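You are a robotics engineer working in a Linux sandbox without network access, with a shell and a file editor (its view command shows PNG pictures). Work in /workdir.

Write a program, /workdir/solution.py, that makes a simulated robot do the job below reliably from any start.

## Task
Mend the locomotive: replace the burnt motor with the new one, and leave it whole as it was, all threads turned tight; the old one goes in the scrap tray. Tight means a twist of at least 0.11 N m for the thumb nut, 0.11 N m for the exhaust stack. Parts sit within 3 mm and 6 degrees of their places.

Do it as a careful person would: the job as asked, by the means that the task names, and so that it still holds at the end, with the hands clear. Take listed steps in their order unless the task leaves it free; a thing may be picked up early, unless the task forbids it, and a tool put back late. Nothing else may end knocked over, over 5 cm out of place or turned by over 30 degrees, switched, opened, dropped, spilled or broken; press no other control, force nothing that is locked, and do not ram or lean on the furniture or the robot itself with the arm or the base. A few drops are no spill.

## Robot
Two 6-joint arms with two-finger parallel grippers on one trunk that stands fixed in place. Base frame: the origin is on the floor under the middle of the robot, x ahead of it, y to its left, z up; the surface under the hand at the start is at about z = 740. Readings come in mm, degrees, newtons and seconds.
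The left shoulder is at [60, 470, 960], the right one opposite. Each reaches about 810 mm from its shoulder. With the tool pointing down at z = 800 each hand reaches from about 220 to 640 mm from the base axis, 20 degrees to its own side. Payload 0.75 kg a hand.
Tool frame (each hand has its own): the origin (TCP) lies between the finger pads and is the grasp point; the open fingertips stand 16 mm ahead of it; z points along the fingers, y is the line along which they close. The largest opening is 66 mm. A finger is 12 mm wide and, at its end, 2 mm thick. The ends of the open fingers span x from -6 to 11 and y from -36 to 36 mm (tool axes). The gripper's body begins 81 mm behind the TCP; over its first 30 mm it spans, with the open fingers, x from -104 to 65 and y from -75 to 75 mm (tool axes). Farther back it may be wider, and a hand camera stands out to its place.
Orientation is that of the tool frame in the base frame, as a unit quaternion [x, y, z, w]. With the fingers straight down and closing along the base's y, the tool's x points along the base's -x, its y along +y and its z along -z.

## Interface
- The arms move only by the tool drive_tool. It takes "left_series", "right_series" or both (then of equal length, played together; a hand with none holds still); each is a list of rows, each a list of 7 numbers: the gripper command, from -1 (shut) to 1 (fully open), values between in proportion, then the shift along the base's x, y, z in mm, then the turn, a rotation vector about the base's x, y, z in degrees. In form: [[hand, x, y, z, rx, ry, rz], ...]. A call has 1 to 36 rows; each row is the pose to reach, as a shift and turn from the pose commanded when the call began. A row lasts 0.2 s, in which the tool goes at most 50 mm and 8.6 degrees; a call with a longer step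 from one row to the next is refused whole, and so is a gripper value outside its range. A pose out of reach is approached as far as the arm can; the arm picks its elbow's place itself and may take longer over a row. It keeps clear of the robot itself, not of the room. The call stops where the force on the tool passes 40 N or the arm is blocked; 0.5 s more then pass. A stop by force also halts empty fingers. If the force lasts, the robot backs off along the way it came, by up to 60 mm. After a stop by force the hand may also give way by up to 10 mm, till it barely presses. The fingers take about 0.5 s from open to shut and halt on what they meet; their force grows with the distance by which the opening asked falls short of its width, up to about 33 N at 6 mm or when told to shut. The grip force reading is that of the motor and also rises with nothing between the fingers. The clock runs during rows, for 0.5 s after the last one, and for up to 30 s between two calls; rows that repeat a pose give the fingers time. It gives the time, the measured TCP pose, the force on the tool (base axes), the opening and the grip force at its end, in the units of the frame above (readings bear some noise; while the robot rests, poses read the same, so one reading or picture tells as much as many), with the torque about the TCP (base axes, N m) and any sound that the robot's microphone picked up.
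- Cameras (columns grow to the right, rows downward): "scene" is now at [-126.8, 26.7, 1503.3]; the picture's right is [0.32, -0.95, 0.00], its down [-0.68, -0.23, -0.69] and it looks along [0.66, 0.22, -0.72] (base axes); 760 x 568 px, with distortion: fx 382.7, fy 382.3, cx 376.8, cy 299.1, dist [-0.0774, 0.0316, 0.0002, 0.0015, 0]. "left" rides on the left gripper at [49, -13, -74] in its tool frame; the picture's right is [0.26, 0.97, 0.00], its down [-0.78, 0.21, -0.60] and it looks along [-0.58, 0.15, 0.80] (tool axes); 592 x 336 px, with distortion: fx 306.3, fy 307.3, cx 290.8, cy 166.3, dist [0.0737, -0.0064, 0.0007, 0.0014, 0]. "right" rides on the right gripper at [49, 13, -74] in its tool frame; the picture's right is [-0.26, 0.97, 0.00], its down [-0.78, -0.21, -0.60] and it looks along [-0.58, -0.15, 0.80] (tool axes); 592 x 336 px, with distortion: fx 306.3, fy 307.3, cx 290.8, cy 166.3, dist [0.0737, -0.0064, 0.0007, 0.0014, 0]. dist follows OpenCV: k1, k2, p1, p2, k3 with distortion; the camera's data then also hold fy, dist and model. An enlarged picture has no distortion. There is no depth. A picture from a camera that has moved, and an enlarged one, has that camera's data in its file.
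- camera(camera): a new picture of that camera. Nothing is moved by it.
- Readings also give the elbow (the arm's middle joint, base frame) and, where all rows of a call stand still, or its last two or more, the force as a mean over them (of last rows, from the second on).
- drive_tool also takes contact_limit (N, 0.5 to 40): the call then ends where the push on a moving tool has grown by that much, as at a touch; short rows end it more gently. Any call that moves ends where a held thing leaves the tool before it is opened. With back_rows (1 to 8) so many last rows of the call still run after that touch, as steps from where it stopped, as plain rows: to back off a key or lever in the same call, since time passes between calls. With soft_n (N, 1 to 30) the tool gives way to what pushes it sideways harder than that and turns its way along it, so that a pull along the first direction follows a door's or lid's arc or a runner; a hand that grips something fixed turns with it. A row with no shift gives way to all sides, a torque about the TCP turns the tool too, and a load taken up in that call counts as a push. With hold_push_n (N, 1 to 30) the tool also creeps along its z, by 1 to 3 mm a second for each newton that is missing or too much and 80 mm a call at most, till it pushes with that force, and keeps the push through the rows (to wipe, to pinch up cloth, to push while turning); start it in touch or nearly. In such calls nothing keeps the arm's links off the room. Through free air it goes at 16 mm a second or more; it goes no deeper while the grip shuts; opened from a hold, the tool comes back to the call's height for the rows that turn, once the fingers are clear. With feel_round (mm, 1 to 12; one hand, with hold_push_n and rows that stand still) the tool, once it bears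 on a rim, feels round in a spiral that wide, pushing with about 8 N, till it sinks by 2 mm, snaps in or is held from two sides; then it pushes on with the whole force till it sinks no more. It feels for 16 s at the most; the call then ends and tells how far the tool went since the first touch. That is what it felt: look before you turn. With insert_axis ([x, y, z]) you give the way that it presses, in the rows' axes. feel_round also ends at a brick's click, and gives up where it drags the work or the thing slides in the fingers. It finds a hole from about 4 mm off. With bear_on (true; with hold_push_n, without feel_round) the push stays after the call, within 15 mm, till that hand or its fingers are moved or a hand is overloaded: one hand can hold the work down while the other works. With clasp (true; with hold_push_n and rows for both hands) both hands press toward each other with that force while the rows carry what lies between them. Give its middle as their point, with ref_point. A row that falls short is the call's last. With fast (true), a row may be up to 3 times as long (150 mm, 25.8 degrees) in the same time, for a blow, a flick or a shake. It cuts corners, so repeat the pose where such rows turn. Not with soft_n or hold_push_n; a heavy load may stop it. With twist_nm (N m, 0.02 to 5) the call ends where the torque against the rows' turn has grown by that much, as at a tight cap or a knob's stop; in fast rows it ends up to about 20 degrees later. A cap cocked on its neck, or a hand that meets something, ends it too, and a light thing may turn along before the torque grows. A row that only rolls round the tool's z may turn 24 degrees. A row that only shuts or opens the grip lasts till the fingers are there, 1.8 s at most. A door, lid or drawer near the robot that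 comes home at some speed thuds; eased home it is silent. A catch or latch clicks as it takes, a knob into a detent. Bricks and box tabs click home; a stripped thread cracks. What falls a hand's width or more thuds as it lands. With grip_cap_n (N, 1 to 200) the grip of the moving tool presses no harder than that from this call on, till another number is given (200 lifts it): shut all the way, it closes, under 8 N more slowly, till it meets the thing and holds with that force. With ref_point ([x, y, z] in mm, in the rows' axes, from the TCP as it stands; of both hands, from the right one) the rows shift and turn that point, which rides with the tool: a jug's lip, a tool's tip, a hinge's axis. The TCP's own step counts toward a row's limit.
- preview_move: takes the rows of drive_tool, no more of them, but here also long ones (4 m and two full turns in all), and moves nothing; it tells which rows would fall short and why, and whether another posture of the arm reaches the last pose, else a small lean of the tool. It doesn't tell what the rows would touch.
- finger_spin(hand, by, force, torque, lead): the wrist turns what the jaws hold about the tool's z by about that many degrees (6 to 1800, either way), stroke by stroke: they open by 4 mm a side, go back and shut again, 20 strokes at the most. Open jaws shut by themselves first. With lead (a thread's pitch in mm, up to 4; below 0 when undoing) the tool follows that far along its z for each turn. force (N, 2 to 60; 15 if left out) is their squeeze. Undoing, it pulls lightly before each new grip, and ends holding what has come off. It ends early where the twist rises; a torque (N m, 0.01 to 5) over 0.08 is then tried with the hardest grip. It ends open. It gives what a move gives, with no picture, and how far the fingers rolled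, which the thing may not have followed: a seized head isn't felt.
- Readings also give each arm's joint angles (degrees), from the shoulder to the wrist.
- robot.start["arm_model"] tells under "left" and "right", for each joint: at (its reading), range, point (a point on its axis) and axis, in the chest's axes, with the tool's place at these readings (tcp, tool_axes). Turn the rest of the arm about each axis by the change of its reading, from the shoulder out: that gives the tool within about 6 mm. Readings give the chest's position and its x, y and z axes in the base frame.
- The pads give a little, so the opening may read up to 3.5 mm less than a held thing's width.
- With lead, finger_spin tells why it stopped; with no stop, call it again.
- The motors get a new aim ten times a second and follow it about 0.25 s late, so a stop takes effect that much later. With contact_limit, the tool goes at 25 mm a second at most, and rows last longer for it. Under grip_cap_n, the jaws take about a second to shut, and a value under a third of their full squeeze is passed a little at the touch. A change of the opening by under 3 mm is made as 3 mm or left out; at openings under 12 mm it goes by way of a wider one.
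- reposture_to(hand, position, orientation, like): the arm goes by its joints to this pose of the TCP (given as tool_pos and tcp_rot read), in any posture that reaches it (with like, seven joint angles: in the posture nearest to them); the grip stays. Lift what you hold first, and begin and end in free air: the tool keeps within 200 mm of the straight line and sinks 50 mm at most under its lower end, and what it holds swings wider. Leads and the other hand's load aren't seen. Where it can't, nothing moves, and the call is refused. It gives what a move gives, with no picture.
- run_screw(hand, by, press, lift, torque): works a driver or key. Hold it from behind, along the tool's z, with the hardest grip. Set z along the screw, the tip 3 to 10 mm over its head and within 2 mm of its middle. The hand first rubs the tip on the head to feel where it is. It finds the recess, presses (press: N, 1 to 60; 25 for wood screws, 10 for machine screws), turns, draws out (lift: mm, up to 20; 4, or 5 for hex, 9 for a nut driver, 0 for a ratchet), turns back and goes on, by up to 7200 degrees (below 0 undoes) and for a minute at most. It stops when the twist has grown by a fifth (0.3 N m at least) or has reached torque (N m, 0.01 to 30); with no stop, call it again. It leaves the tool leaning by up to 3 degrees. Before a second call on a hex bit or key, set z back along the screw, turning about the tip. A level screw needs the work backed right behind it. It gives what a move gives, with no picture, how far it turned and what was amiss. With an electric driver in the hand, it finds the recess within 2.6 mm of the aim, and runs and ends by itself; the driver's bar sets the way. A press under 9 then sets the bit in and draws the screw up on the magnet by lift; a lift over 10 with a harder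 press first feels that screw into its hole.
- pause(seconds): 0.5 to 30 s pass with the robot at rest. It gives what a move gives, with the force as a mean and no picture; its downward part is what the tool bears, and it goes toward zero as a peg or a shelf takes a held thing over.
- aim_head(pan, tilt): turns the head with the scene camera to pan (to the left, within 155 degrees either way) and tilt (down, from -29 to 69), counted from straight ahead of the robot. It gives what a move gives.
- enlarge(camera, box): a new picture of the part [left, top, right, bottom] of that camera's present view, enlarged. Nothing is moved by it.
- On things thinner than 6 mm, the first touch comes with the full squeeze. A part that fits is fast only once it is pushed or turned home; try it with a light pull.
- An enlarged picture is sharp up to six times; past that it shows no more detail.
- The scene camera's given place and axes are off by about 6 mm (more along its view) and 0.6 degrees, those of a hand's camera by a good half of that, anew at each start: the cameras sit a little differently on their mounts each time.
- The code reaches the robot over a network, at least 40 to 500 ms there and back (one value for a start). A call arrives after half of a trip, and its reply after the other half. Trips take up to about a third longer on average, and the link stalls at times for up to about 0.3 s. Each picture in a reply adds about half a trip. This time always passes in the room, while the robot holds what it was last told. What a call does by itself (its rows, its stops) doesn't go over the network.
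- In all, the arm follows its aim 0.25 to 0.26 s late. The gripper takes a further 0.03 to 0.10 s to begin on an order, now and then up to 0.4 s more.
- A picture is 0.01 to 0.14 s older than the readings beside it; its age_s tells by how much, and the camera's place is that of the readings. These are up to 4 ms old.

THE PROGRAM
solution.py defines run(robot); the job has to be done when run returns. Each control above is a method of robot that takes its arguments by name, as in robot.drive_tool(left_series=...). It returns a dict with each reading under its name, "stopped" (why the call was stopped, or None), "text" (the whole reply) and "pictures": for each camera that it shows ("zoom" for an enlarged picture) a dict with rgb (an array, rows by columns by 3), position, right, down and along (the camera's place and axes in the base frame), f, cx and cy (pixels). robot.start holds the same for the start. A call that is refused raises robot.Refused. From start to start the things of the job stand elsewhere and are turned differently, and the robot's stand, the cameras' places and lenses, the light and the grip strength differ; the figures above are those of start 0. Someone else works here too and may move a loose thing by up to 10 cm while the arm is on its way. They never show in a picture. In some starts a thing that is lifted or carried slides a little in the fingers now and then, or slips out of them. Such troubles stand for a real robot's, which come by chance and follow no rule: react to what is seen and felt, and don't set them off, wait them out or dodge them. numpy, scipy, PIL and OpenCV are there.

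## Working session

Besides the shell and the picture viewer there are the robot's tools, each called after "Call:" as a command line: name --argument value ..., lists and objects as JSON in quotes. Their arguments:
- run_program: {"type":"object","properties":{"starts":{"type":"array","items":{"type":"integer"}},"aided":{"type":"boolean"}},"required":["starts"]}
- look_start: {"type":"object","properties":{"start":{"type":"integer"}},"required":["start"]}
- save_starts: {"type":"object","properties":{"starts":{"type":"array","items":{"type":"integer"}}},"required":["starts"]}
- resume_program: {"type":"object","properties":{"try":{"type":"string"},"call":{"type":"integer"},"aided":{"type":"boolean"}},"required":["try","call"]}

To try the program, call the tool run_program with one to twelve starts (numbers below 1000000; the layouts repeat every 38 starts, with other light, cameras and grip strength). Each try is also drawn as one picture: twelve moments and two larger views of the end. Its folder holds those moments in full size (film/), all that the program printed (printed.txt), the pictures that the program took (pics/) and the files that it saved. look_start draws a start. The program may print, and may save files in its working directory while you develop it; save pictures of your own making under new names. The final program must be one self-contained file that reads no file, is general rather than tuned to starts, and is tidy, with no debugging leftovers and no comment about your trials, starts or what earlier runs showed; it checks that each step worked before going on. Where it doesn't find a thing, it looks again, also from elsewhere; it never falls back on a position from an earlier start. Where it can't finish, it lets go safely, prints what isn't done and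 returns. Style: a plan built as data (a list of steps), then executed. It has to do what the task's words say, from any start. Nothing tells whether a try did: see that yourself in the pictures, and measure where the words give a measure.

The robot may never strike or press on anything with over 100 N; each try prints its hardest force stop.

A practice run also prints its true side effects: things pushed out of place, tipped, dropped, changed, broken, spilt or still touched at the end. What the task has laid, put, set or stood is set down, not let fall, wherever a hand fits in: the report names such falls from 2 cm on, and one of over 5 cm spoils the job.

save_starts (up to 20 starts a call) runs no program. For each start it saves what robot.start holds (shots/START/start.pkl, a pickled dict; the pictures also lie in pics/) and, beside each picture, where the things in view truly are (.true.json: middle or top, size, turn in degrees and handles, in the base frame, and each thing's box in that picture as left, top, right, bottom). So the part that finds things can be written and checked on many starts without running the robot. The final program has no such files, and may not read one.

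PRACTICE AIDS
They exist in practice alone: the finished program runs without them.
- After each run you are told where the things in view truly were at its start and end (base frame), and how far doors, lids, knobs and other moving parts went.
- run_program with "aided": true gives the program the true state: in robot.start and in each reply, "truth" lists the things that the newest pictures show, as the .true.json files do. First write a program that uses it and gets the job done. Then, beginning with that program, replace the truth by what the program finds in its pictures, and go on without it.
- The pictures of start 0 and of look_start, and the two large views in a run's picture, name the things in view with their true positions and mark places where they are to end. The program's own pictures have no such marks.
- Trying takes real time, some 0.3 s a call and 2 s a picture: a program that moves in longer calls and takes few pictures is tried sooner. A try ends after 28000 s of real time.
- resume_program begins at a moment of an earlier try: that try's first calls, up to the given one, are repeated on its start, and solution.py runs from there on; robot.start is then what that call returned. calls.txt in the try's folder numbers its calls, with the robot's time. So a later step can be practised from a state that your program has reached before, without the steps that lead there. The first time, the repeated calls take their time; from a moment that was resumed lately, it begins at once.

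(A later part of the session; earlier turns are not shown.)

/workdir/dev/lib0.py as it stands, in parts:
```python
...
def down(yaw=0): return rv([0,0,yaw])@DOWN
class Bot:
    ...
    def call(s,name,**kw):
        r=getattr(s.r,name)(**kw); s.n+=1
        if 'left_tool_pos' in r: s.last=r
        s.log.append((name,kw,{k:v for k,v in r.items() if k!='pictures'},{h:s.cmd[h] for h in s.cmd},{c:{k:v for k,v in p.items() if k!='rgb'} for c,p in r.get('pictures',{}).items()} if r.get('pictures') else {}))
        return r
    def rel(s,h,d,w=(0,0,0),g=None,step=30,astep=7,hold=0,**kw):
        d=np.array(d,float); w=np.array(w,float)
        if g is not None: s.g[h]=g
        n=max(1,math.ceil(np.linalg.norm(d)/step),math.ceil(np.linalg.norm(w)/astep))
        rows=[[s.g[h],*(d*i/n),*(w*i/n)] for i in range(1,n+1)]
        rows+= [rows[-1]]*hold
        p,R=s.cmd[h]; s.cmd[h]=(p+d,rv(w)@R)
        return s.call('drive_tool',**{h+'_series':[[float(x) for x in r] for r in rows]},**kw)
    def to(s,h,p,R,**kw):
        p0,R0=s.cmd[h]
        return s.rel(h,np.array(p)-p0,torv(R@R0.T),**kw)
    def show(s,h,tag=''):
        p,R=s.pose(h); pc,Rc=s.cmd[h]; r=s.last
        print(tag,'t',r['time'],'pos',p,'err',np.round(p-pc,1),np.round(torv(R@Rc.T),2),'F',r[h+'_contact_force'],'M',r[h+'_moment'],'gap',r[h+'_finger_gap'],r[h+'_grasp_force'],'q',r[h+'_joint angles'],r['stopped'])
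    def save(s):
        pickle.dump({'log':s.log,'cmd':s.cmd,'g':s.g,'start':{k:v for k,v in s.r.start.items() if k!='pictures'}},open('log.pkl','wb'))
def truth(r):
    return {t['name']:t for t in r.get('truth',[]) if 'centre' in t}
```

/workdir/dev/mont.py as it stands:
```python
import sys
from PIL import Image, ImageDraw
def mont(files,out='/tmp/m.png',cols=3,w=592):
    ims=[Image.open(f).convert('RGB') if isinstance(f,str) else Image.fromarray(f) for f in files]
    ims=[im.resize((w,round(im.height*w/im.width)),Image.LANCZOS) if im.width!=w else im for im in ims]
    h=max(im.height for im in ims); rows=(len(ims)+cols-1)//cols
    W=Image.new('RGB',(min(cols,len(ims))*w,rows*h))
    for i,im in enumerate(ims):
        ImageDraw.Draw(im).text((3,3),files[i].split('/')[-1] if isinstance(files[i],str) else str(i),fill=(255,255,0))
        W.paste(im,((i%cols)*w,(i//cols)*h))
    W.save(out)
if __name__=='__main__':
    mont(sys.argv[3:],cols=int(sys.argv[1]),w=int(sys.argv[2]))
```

View /tmp/c1.png

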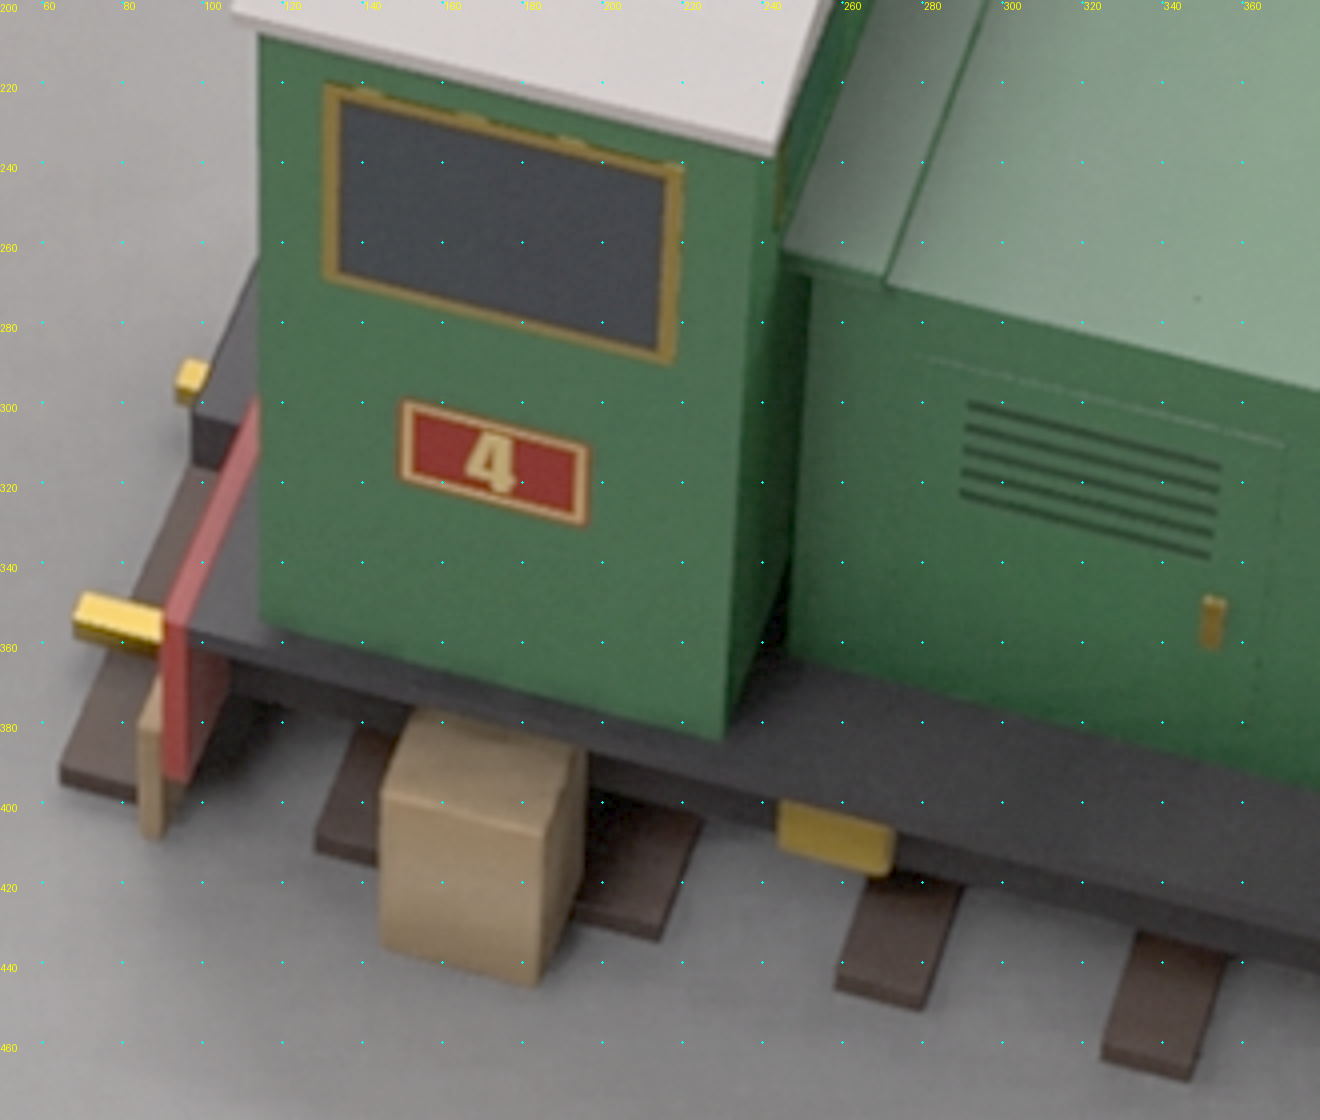

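View /tmp/c2.png

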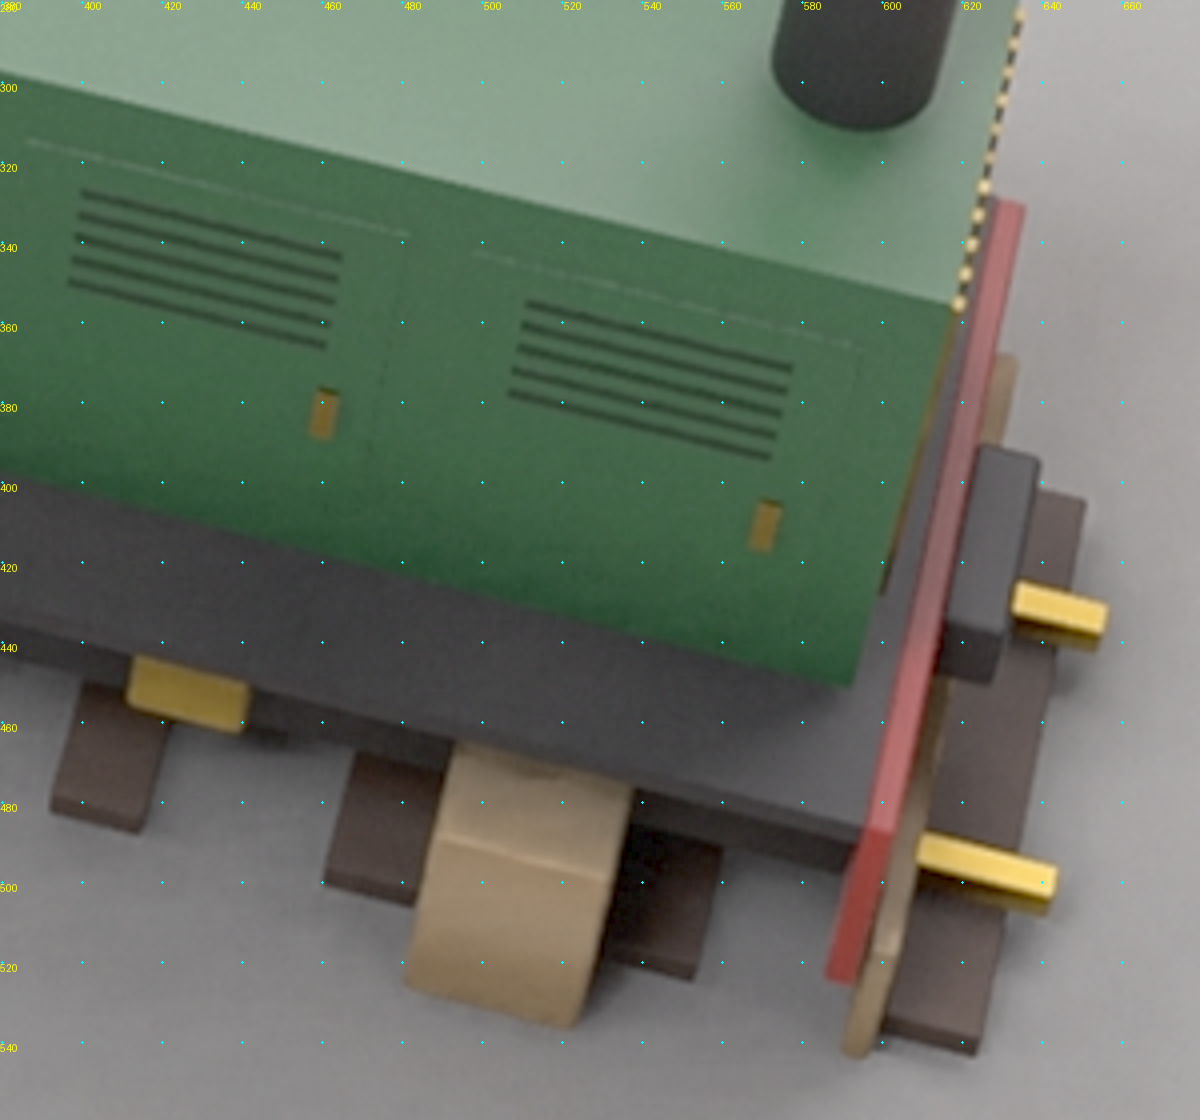

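```bash
cd /workdir; cat > /tmp/a.py <<'EOF'
import json, numpy as np
from scipy.optimize import least_squares
from scipy.spatial.transform import Rotation as Rot
np.set_printoptions(precision=1,suppress=True)
c=json.load(open('runs/002_start0/pics/008_zoom.json'))
R0=np.array([c['right'],c['down'],c['along']]); p0=np.array(c['position'])-[435,105,0]
def proj(X,x):
    R=R0@Rot.from_rotvec(x[:3]).as_matrix(); v=R@(np.array(X)-p0-x[3:6]); return c['f']*v[:2]/v[2]+[c['cx'],c['cy']]
c1=lambda x,y:(50+x/4-.5,200+y/4-.5)
c2=lambda x,y:(380+x/4-.5,280+y/4-.5)
def res(x):
    bw,bf,zr,y0,y1,yb=x[6:]
    P=[((0,-86,889),(606,242)),((-bw,bf,856),(614,349)),((bw,bf,856),(638,259)),((-bw,bf,794),c2(852,687)),
       ((-41,y1,zr),c1(232,10)),((-41,y0,zr),c1(775,145)),((41,y1,zr),(170,62)),((41,y0,zr),(298,90)),((-40,yb,794),c2(895,832)),((40,yb,794),c2(1027,205))]
    return np.r_[np.concatenate([proj(X,x)-u for X,u in P]),x[:3]*100,x[3:6]/6,(y1-99.5)*2]
s=least_squares(res,[0,0,0,0,0,0,25,-99,885,45,99,-108]); x=s.x; print(x[:3]*57.3,x[3:],s.fun)
def back(u,ax,val):
    R=R0@Rot.from_rotvec(x[:3]).as_matrix(); d=R.T@np.r_[(np.array(u)-[c['cx'],c['cy']])/c['f'],1]; o=p0+x[3:6]; return o+d*(val-o[ax])/d[ax]
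for n,u,ax,v in [('cab bl',c1(260,622),2,794),('cab br',c1(725,741),2,794),('bon rear',c1(790,657),2,794),('beam rear',c1(165,618),2,794),('beam rear in',c1(190,624),2,794),
  ('beam bot',c1(162,778),0,-40),('beamf bot',c2(852,983),0,-40),('chock bl',c1(380,947),2,752),('chock br',c1(540,985),2,752),('chock2 bl',c2(405,985),2,752),('chock2 br',c2(575,1028),2,752),
  ('sl',c1(60,785),2,752),('sl',c1(315,850),2,752),('sl',c1(660,940),2,752),('sl',c1(835,990),2,752),('sl',c1(922,1010),2,752),('sl',c1(1102,1058),2,752),('sl',c1(1190,1082),2,752),('sl',c2(50,810),2,752),('sl',c2(140,832),2,752),('sl',c2(323,885),2,752),('sl',c2(693,980),2,752),('sl',c2(975,1055),2,752),
  ('sltop',c2(978,1040),2,755),('sltopfar',c2(1087,502),2,755),('rail',c2(1057,870),2,760),('rail',c2(1053,897),2,760),('railfar',c2(1108,605),2,760),('railfar',c2(1104,633),2,760),('rail r',c1(75,617),2,760),('rail r',c1(85,592),2,760),
  ('stop',c2(865,1058),2,752),('stop',c2(840,1053),2,752),('stop r',c1(138,835),2,752),('stop r',c1(160,841),2,752),('stoptop',c2(900,950),0,-35),('stoptopfar',c2(1017,357),0,35),
  ('chocktop',c1(383,793),0,-51),('chocktop',c1(545,828),0,-51),('chocktop',c1(585,748),2,780),
  ('axle',c1(776,845),0,-41),('axle',c1(888,877),0,-41),('axle',c1(780,800),0,-41),('axle',c2(127,703),0,-41),('axle',c2(243,733),0,-41),
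  ('win',c1(324,82),0,-38.5),('win',c1(673,365),0,-38.5),('glass',c1(341,100),0,-38.5),('glass',c1(657,350),0,-38.5),('plate',c1(399,396),0,-38.5),('plate',c1(588,528),0,-38.5),
  ('lip',c1(785,250),0,-25),('lip',c1(884,273),0,-25),('lip',c1(884,287),0,-25),
  ('louv',c1(967,403),0,-25),('louv',c1(1222,467),0,-25),('louv',c1(960,492),0,-25),('louv',c2(80,192),0,-25),('louv',c2(342,257),0,-25),('louv',c2(526,302),0,-25),('louv',c2(793,368),0,-25),
  ('handle',c1(1203,598),0,-26),('handle',c1(1220,650),0,-26),('handle',c2(315,393),0,-26),('handle',c2(757,505),0,-26),('handle',c2(772,553),0,-26),
  ('buf',c2(1040,460),0,11),('buf',c2(1003,632),0,-11),('buf',c2(992,684),0,-11),('buf',c2(950,622),0,-11),('deckedge',c2(700,803),2,794),('valance',c2(800,862),0,-39),
  ('stackbase',c2(865,130),2,856),('stackL',c2(772,60),2,856),('stackR',c2(938,80),2,856),('grille',c2(958,305),0,-19),('grille',c2(883,595),0,-19)]:
    print(n,back(u,ax,v))
EOF
python3 /tmp/a.py
```

```text
[-0.7 -0.1 -0.1] [  -3.4   -6.3   -1.    24.4  -98.6  890.6   44.8   99.  -106. ] [ 1.1 -1.1  2.2  3.2 -1.7  0.3 -0.9 -2.3 -1.1  1.  -0.8 -0.1  0.2 -0.7
  0.9 -0.1  0.6 -2.8 -0.5  2.7 -1.2 -0.2 -0.1 -0.6 -1.1 -0.2 -1. ]
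cab bl [-38.1  97.7 794. ]
cab br [-38.   47.4 794. ]
bon rear [-25.5  44.  794. ]
beam rear [-40.6 107.2 794. ]
beam rear in [-40.6 104.5 794. ]
beam bot [-40.  108.3 765.4]
beamf bot [ -40.  -105.8  765.7]
chock bl [-44.5  82.5 752. ]
chock br [-43.9  64.8 752. ]
chock2 bl [-44.7 -62.7 752. ]
chock2 br [-44.4 -80.3 752. ]
sl [-34.7 122.  752. ]
sl [-34.5  93.  752. ]
sl [-34.4  54.4 752. ]
sl [-34.9  34.9 752. ]
sl [-34.5  25.4 752. ]
sl [-34.6   5.8 752. ]
sl [-34.7  -3.8 752. ]
sl [-34.8 -23.1 752. ]
sl [-34.6 -32.7 752. ]
sl [-35.2 -52.2 752. ]
sl [-34.9 -90.7 752. ]
sl [ -35.  -119.6  752. ]
sltop [ -35.2 -119.4  755. ]
sltopfar [  36.2 -119.6  755. ]
rail [ -15.7 -123.6  760. ]
rail [ -19.2 -123.7  760. ]
railfar [  19.4 -123.5  760. ]
railfar [  15.6 -123.7  760. ]
rail r [-18.3 125.8 760. ]
rail r [-14.7 125.9 760. ]
stop [ -38.8 -109.   752. ]
stop [ -39.  -106.5  752. ]
stop r [-38.5 111.8 752. ]
stop r [-38.5 109.3 752. ]
stoptop [ -35.  -109.7  766.3]
stoptopfar [  35.  -108.7  777.3]
chocktop [-51.   80.1 788.2]
chocktop [-51.   62.6 789.4]
chocktop [-33.   63.6 780. ]
axle [-41.   40.7 782.9]
axle [-41.   28.7 782.4]
axle [-41.   40.5 790.6]
axle [-41.  -30.  782.2]
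axle [-41.  -41.9 782.2]
win [-38.5  90.1 881.3]
win [-38.5  54.3 852. ]
glass [-38.5  88.4 879.2]
glass [-38.5  56.  853.7]
plate [-38.5  82.4 836.8]
plate [-38.5  62.5 823.5]
lip [-25.   46.9 857. ]
lip [-25.   36.9 857.1]
lip [-25.   36.8 855. ]
louv [-25.   27.6 840.6]
louv [-25.    1.6 840.4]
louv [-25.   27.6 826.7]
louv [-25.  -16.3 840.3]
louv [-25.  -42.4 840.2]
louv [-25.  -60.5 840.2]
louv [-25.  -86.4 840.2]
handle [-26.    1.9 820.8]
handle [-26.   -0.4 813.3]
handle [-26.  -42.1 819.7]
handle [-26.  -86.1 819.5]
handle [-26.  -88.5 812.7]
buf [  11.  -112.6  791.1]
buf [ -11.  -112.4  790.2]
buf [ -11.  -112.7  781.4]
buf [ -11.  -107.2  789.7]
deckedge [-43.9 -87.2 794. ]
valance [-39. -98. 782.]
stackbase [ -7.1 -87.9 856. ]
stackL [ -1.2 -77.9 856. ]
stackR [  1.3 -93.6 856. ]
grille [ -19. -100.  848.]
grille [-19.  -99.9 801.5]
```

```bash
cd /workdir; cat > solution.py <<'EOF'
import sys,os; sys.path.insert(0,'/workdir/dev')
from lib0 import *
def run(robot):
    b=Bot(robot)
    T=truth(robot.start); C=np.array(T['locomotive chassis']['centre'])*[1,1,0]
    b.to('right',C+[-150,-200,1000],down()); b.to('left',C+[-150,200,1000],down())
    b.to('right',C+[-150,-200,830],down()); b.to('left',C+[-150,200,830],down())
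    for g in (1,0.3,-0.4,-0.8):
        for h in ('left','right'):
            b.rel(h,[0,0,0],g=g,hold=3); b.show(h)
            b.call('camera',camera=h)
            if g==-0.8: b.call('enlarge',camera=h,box=[240,70,352,134])
    b.save()
EOF
```

```text
(no output)
```

Call:
run_program --starts '[6,12,18]' --aided true

```text
start 6: the program ran to its end; ended at 20 s after 22 calls; force stops 0; side effects: none; picture: runs/005_start6/film.png
truly, at the start (base frame, mm): new motor middle [425.0, 259.0, 774.0], turned 100.0 degrees; engine bonnet middle [435.0, -23.0, 825.0], turned -90.0 degrees; locomotive cab middle [435.0, 73.0, 846.0], turned -90.0 degrees; exhaust stack middle [435.0, -81.0, 872.0], turned -90.0 degrees; scrap tray top [485.0, -285.0, 756.0], turned 90.0 degrees; locomotive chassis middle [435.0, 5.0, 814.0], turned -90.0 degrees; locomotive project board middle [400.0, 5.0, 760.0], turned -90.0 degrees; scrap tray middle [485.0, -285.0, 763.0], turned -90.0 degrees
truly, at the end (base frame, mm): engine bonnet middle [435.0, -23.0, 825.0], turned -90.0 degrees; locomotive cab middle [435.0, 73.0, 846.0], turned -90.0 degrees; exhaust stack middle [435.0, -81.0, 872.0], turned -90.0 degrees; scrap tray middle [485.0, -285.0, 763.0], turned -90.0 degrees; locomotive project board middle [400.0, 5.0, 760.0], turned -90.0 degrees; locomotive chassis middle [435.0, 5.0, 814.0], turned -90.0 degrees; duster middle [530.0, 563.0, 757.0], its own corners [[550.0, 575.0, 741.0], [598.0, 633.0, 741.0], [525.0, 615.0, 743.0], [504.0, 460.0, 742.0]], 33% lying open
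 t 7.5 pos [283.4 205.  834.8] err [-1.6  0.   4.8] [-0.69 -0.57 -0.  ] F [1.3, -0.9, 2.3] M [0.01, 0.06, 0.07] gap 66.0 0.0 q [49.8, 12.8, 0.0, 120.3, 0.2, 46.1, 49.6] None
 t 9.0 pos [ 284.7 -197.1  834.2] err [-0.3 -2.1  4.2] [ 0.46 -0.46 -0.23] F [-0.2, 0.3, 2.1] M [-0.04, 0.04, -0.01] gap 66.0 0.1 q [50.6, 14.0, 0.0, 118.6, -0.1, 46.8, 50.7] None
 t 10.8 pos [283.4 205.3 834.3] err [-1.6  0.3  4.3] [-0.69 -0.57 -0.11] F [-0.9, -1.8, 2.3] M [0.05, 0.06, 0.05] gap 43.2 0.0 q [49.7, 12.8, 0.0, 120.4, 0.2, 46.0, 49.4] None
 t 12.6 pos [ 284.8 -197.3  833.8] err [-0.2 -2.3  3.8] [ 0.34 -0.57 -0.11] F [1.0, 0.2, 2.1] M [-0.08, 0.1, 0.05] gap 43.2 0.1 q [50.6, 14.0, 0.0, 118.6, -0.2, 46.7, 50.7] None
 t 14.4 pos [283.7 205.8 833.8] err [-1.3  0.8  3.8] [-0.69 -0.46 -0.23] F [0.5, -1.8, 2.0] M [0.05, 0.0, 0.02] gap 20.0 0.2 q [49.7, 12.9, 0.0, 120.4, 0.2, 45.9, 49.2] None
 t 16.1 pos [ 283.9 -197.5  833.3] err [-1.1 -2.5  3.3] [ 0.34 -0.34 -0.23] F [-1.0, -1.1, 1.3] M [0.07, -0.12, -0.06] gap 20.0 0.0 q [50.6, 14.0, 0.0, 118.7, 0.1, 46.8, 50.8] None
 t 17.9 pos [283.4 206.3 833.4] err [-1.6  1.3  3.4] [-0.69 -0.34 -0.23] F [-0.6, -0.4, 1.0] M [-0.06, -0.08, 0.07] gap 6.0 0.1 q [49.7, 12.9, 0.0, 120.5, 0.2, 45.9, 49.2] None
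 t 19.9 pos [ 284.  -197.9  833. ] err [-1.  -2.9  3. ] [ 0.34 -0.34 -0.23] F [-0.1, 0.3, 0.8] M [0.07, -0.01, -0.12] gap 6.0 0.0 q [50.6, 14.1, 0.0, 118.7, 0.0, 46.8, 50.7] None

start 12: the program ran to its end; ended at 22 s after 22 calls; force stops 0; side effects: none; picture: runs/005_start12/film.png
truly, at the start (base frame, mm): new motor middle [479.0, 236.0, 774.0], turned 152.0 degrees; engine bonnet middle [435.0, -23.0, 825.0], turned -90.0 degrees; locomotive cab middle [435.0, 73.0, 846.0], turned -90.0 degrees; exhaust stack middle [435.0, -81.0, 872.0], turned -90.0 degrees; scrap tray top [485.0, -285.0, 756.0], turned 90.0 degrees; locomotive chassis middle [435.0, 5.0, 814.0], turned -90.0 degrees; locomotive project board middle [400.0, 5.0, 760.0], turned -90.0 degrees; scrap tray middle [485.0, -285.0, 763.0], turned -90.0 degrees; locomotive leaflet middle [706.0, 7.0, 873.0], turned -95.0 degrees
truly, at the end (base frame, mm): new motor middle [479.0, 236.0, 774.0], turned 152.0 degrees; engine bonnet middle [435.0, -23.0, 825.0], turned -90.0 degrees; locomotive cab middle [435.0, 73.0, 846.0], turned -90.0 degrees; exhaust stack middle [435.0, -81.0, 872.0], turned -90.0 degrees; scrap tray middle [485.0, -285.0, 763.0], turned -90.0 degrees; locomotive chassis middle [435.0, 5.0, 814.0], turned -90.0 degrees; locomotive project board middle [400.0, 5.0, 760.0], turned -90.0 degrees; duster middle [530.0, 563.0, 757.0], its own corners [[550.0, 575.0, 741.0], [598.0, 633.0, 741.0], [525.0, 615.0, 743.0], [504.0, 460.0, 742.0]], 33% lying open
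 t 8.0 pos [284.5 203.6 837.8] err [-0.5 -1.4  7.8] [-0.69 -0.57  0.  ] F [0.8, -1.0, 3.9] M [0.08, 0.06, 0.08] gap 66.0 0.1 q [49.9, 12.6, 0.0, 119.8, 0.0, 46.7, 49.8] None
 t 9.7 pos [ 284.4 -194.5  835.7] err [-0.6  0.5  5.7] [ 0.46 -0.57  0.23] F [-0.8, 1.4, 2.8] M [-0.09, 0.06, -0.04] gap 66.0 0.1 q [50.9, 14.0, 0.0, 118.1, -0.2, 47.1, 50.8] None
 t 11.7 pos [283.8 204.6 836.2] err [-1.2 -0.4  6.2] [-0.8  -0.69  0.  ] F [1.4, -2.1, 1.1] M [0.08, 0.05, 0.04] gap 43.0 0.1 q [49.8, 12.6, 0.0, 120.2, 0.0, 46.2, 49.8] None
 t 13.8 pos [ 283.5 -194.6  835.2] err [-1.5  0.4  5.2] [ 0.57 -0.34  0.34] F [-1.2, -0.4, 2.3] M [0.02, -0.08, -0.06] gap 43.0 0.1 q [50.9, 14.0, 0.0, 118.2, 0.1, 47.2, 50.5] None
 t 15.7 pos [283.5 205.  835.8] err [-1.5  0.   5.8] [-0.69 -0.57  0.  ] F [1.0, -1.2, 1.1] M [0.02, 0.03, 0.02] gap 20.0 0.1 q [49.8, 12.6, 0.0, 120.3, 0.0, 46.2, 49.8] None
 t 17.7 pos [ 283.7 -194.9  834.8] err [-1.3  0.1  4.8] [ 0.46 -0.46  0.23] F [-0.8, 1.3, 2.5] M [-0.05, 0.07, -0.06] gap 20.0 0.2 q [50.9, 14.1, 0.0, 118.2, 0.1, 47.1, 50.5] None
 t 19.6 pos [283.3 205.4 835.5] err [-1.7  0.4  5.5] [-0.57 -0.46  0.  ] F [-0.3, 0.7, 1.0] M [0.0, 0.04, 0.02] gap 6.0 0.0 q [49.8, 12.7, 0.0, 120.3, 0.0, 46.2, 49.8] None
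 t 21.8 pos [ 283.8 -195.2  834.4] err [-1.2 -0.2  4.4] [ 0.46 -0.46  0.23] F [0.5, -0.3, 1.8] M [0.06, 0.05, 0.04] gap 6.0 0.1 q [50.8, 14.1, 0.0, 118.3, 0.0, 47.1, 50.5] None

start 18: the program ran to its end; ended at 28 s after 22 calls; force stops 0; side effects: none; picture: runs/005_start18/film.png
truly, at the start (base frame, mm): new motor middle [477.0, 183.0, 774.0], turned 17.0 degrees; engine bonnet middle [435.0, -73.0, 825.0], turned -90.0 degrees; locomotive cab middle [435.0, 23.0, 846.0], turned -90.0 degrees; exhaust stack middle [435.0, -131.0, 872.0], turned -90.0 degrees; scrap tray top [485.0, -335.0, 756.0], turned 90.0 degrees; locomotive chassis middle [435.0, -45.0, 814.0], turned -90.0 degrees; locomotive project board middle [400.0, -45.0, 760.0], turned -90.0 degrees; locomotive leaflet middle [690.0, -41.0, 873.0], turned -92.0 degrees; scrap tray middle [485.0, -335.0, 763.0], turned -90.0 degrees
truly, at the end (base frame, mm): new motor middle [477.0, 183.0, 774.0], turned 17.0 degrees; engine bonnet middle [435.0, -73.0, 825.0], turned -90.0 degrees; locomotive cab middle [435.0, 23.0, 846.0], turned -90.0 degrees; exhaust stack middle [435.0, -131.0, 872.0], turned -90.0 degrees; scrap tray middle [485.0, -335.0, 763.0], turned -90.0 degrees; locomotive chassis middle [435.0, -45.0, 814.0], turned -90.0 degrees; locomotive project board middle [400.0, -45.0, 760.0], turned -90.0 degrees; duster middle [530.0, 513.0, 757.0], its own corners [[550.0, 525.0, 741.0], [598.0, 583.0, 741.0], [525.0, 565.0, 743.0], [504.0, 410.0, 742.0]], 33% lying open; locomotive leaflet middle [690.0, -41.0, 873.0], turned -92.0 degrees
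 t 9.2 pos [286.9 155.2 837.7] err [1.9 0.2 7.7] [-0.8  -0.69 -0.11] F [0.7, -1.0, 1.9] M [0.13, 0.0, -0.06] gap 66.0 0.0 q [54.2, 18.4, 0.0, 110.6, -0.1, 50.0, 54.2] None
 t 11.4 pos [ 284.7 -245.9  836.2] err [-0.3 -0.9  6.2] [ 0.46 -0.57  0.11] F [-0.6, 1.5, 2.3] M [-0.02, 0.04, -0.13] gap 66.0 0.1 q [45.0, 8.4, 0.0, 126.7, -0.1, 44.3, 45.0] None
 t 13.8 pos [286.  155.4 836.3] err [1.  0.4 6.3] [-0.69 -0.34 -0.  ] F [-0.3, -0.6, 2.3] M [0.06, 0.06, 0.03] gap 43.0 0.0 q [54.3, 18.5, 0.0, 110.7, 0.2, 50.0, 54.1] None
 t 16.2 pos [ 284.9 -246.2  835.7] err [-0.1 -1.2  5.7] [ 0.46 -0.69 -0.  ] F [-0.7, 1.0, 3.3] M [-0.06, 0.04, -0.08] gap 43.0 0.0 q [44.9, 8.4, 0.0, 126.7, -0.1, 44.1, 44.9] None
 t 18.6 pos [285.7 155.8 835.8] err [0.7 0.8 5.8] [-0.69 -0.34 -0.  ] F [-1.3, -0.2, 2.0] M [0.0, 0.04, 0.04] gap 20.0 0.1 q [54.3, 18.6, 0.0, 110.8, 0.1, 49.9, 54.1] None
 t 21.1 pos [ 283.5 -246.5  835.2] err [-1.5 -1.5  5.2] [ 0.46 -0.34  0.11] F [-2.0, -0.1, 0.6] M [0.02, -0.08, -0.08] gap 20.0 0.2 q [44.9, 8.4, 0.0, 126.8, 0.3, 44.2, 44.6] None
 t 23.6 pos [285.6 156.1 835.3] err [0.6 1.1 5.3] [-0.57 -0.34 -0.  ] F [-1.4, 2.8, 1.9] M [-0.06, -0.03, -0.01] gap 6.0 0.1 q [54.3, 18.6, 0.0, 110.8, 0.1, 49.9, 54.1] None
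 t 26.6 pos [ 283.7 -247.   834.9] err [-1.3 -2.   4.9] [ 0.46 -0.23 -0.  ] F [-1.3, 0.0, 2.2] M [-0.02, 0.07, -0.1] gap 6.0 0.1 q [44.8, 8.5, 0.0, 126.8, 0.3, 44.3, 44.5] None
```

```bash
cd /workdir; ls runs; d=$(ls -d runs/*start6); python3 dev/mont.py 3 592 $(ls $d/pics/*.png | grep -v 000_ | sort)
```

```text
002_start0
003_start11
004_start11
005_start12
005_start18
005_start6
```

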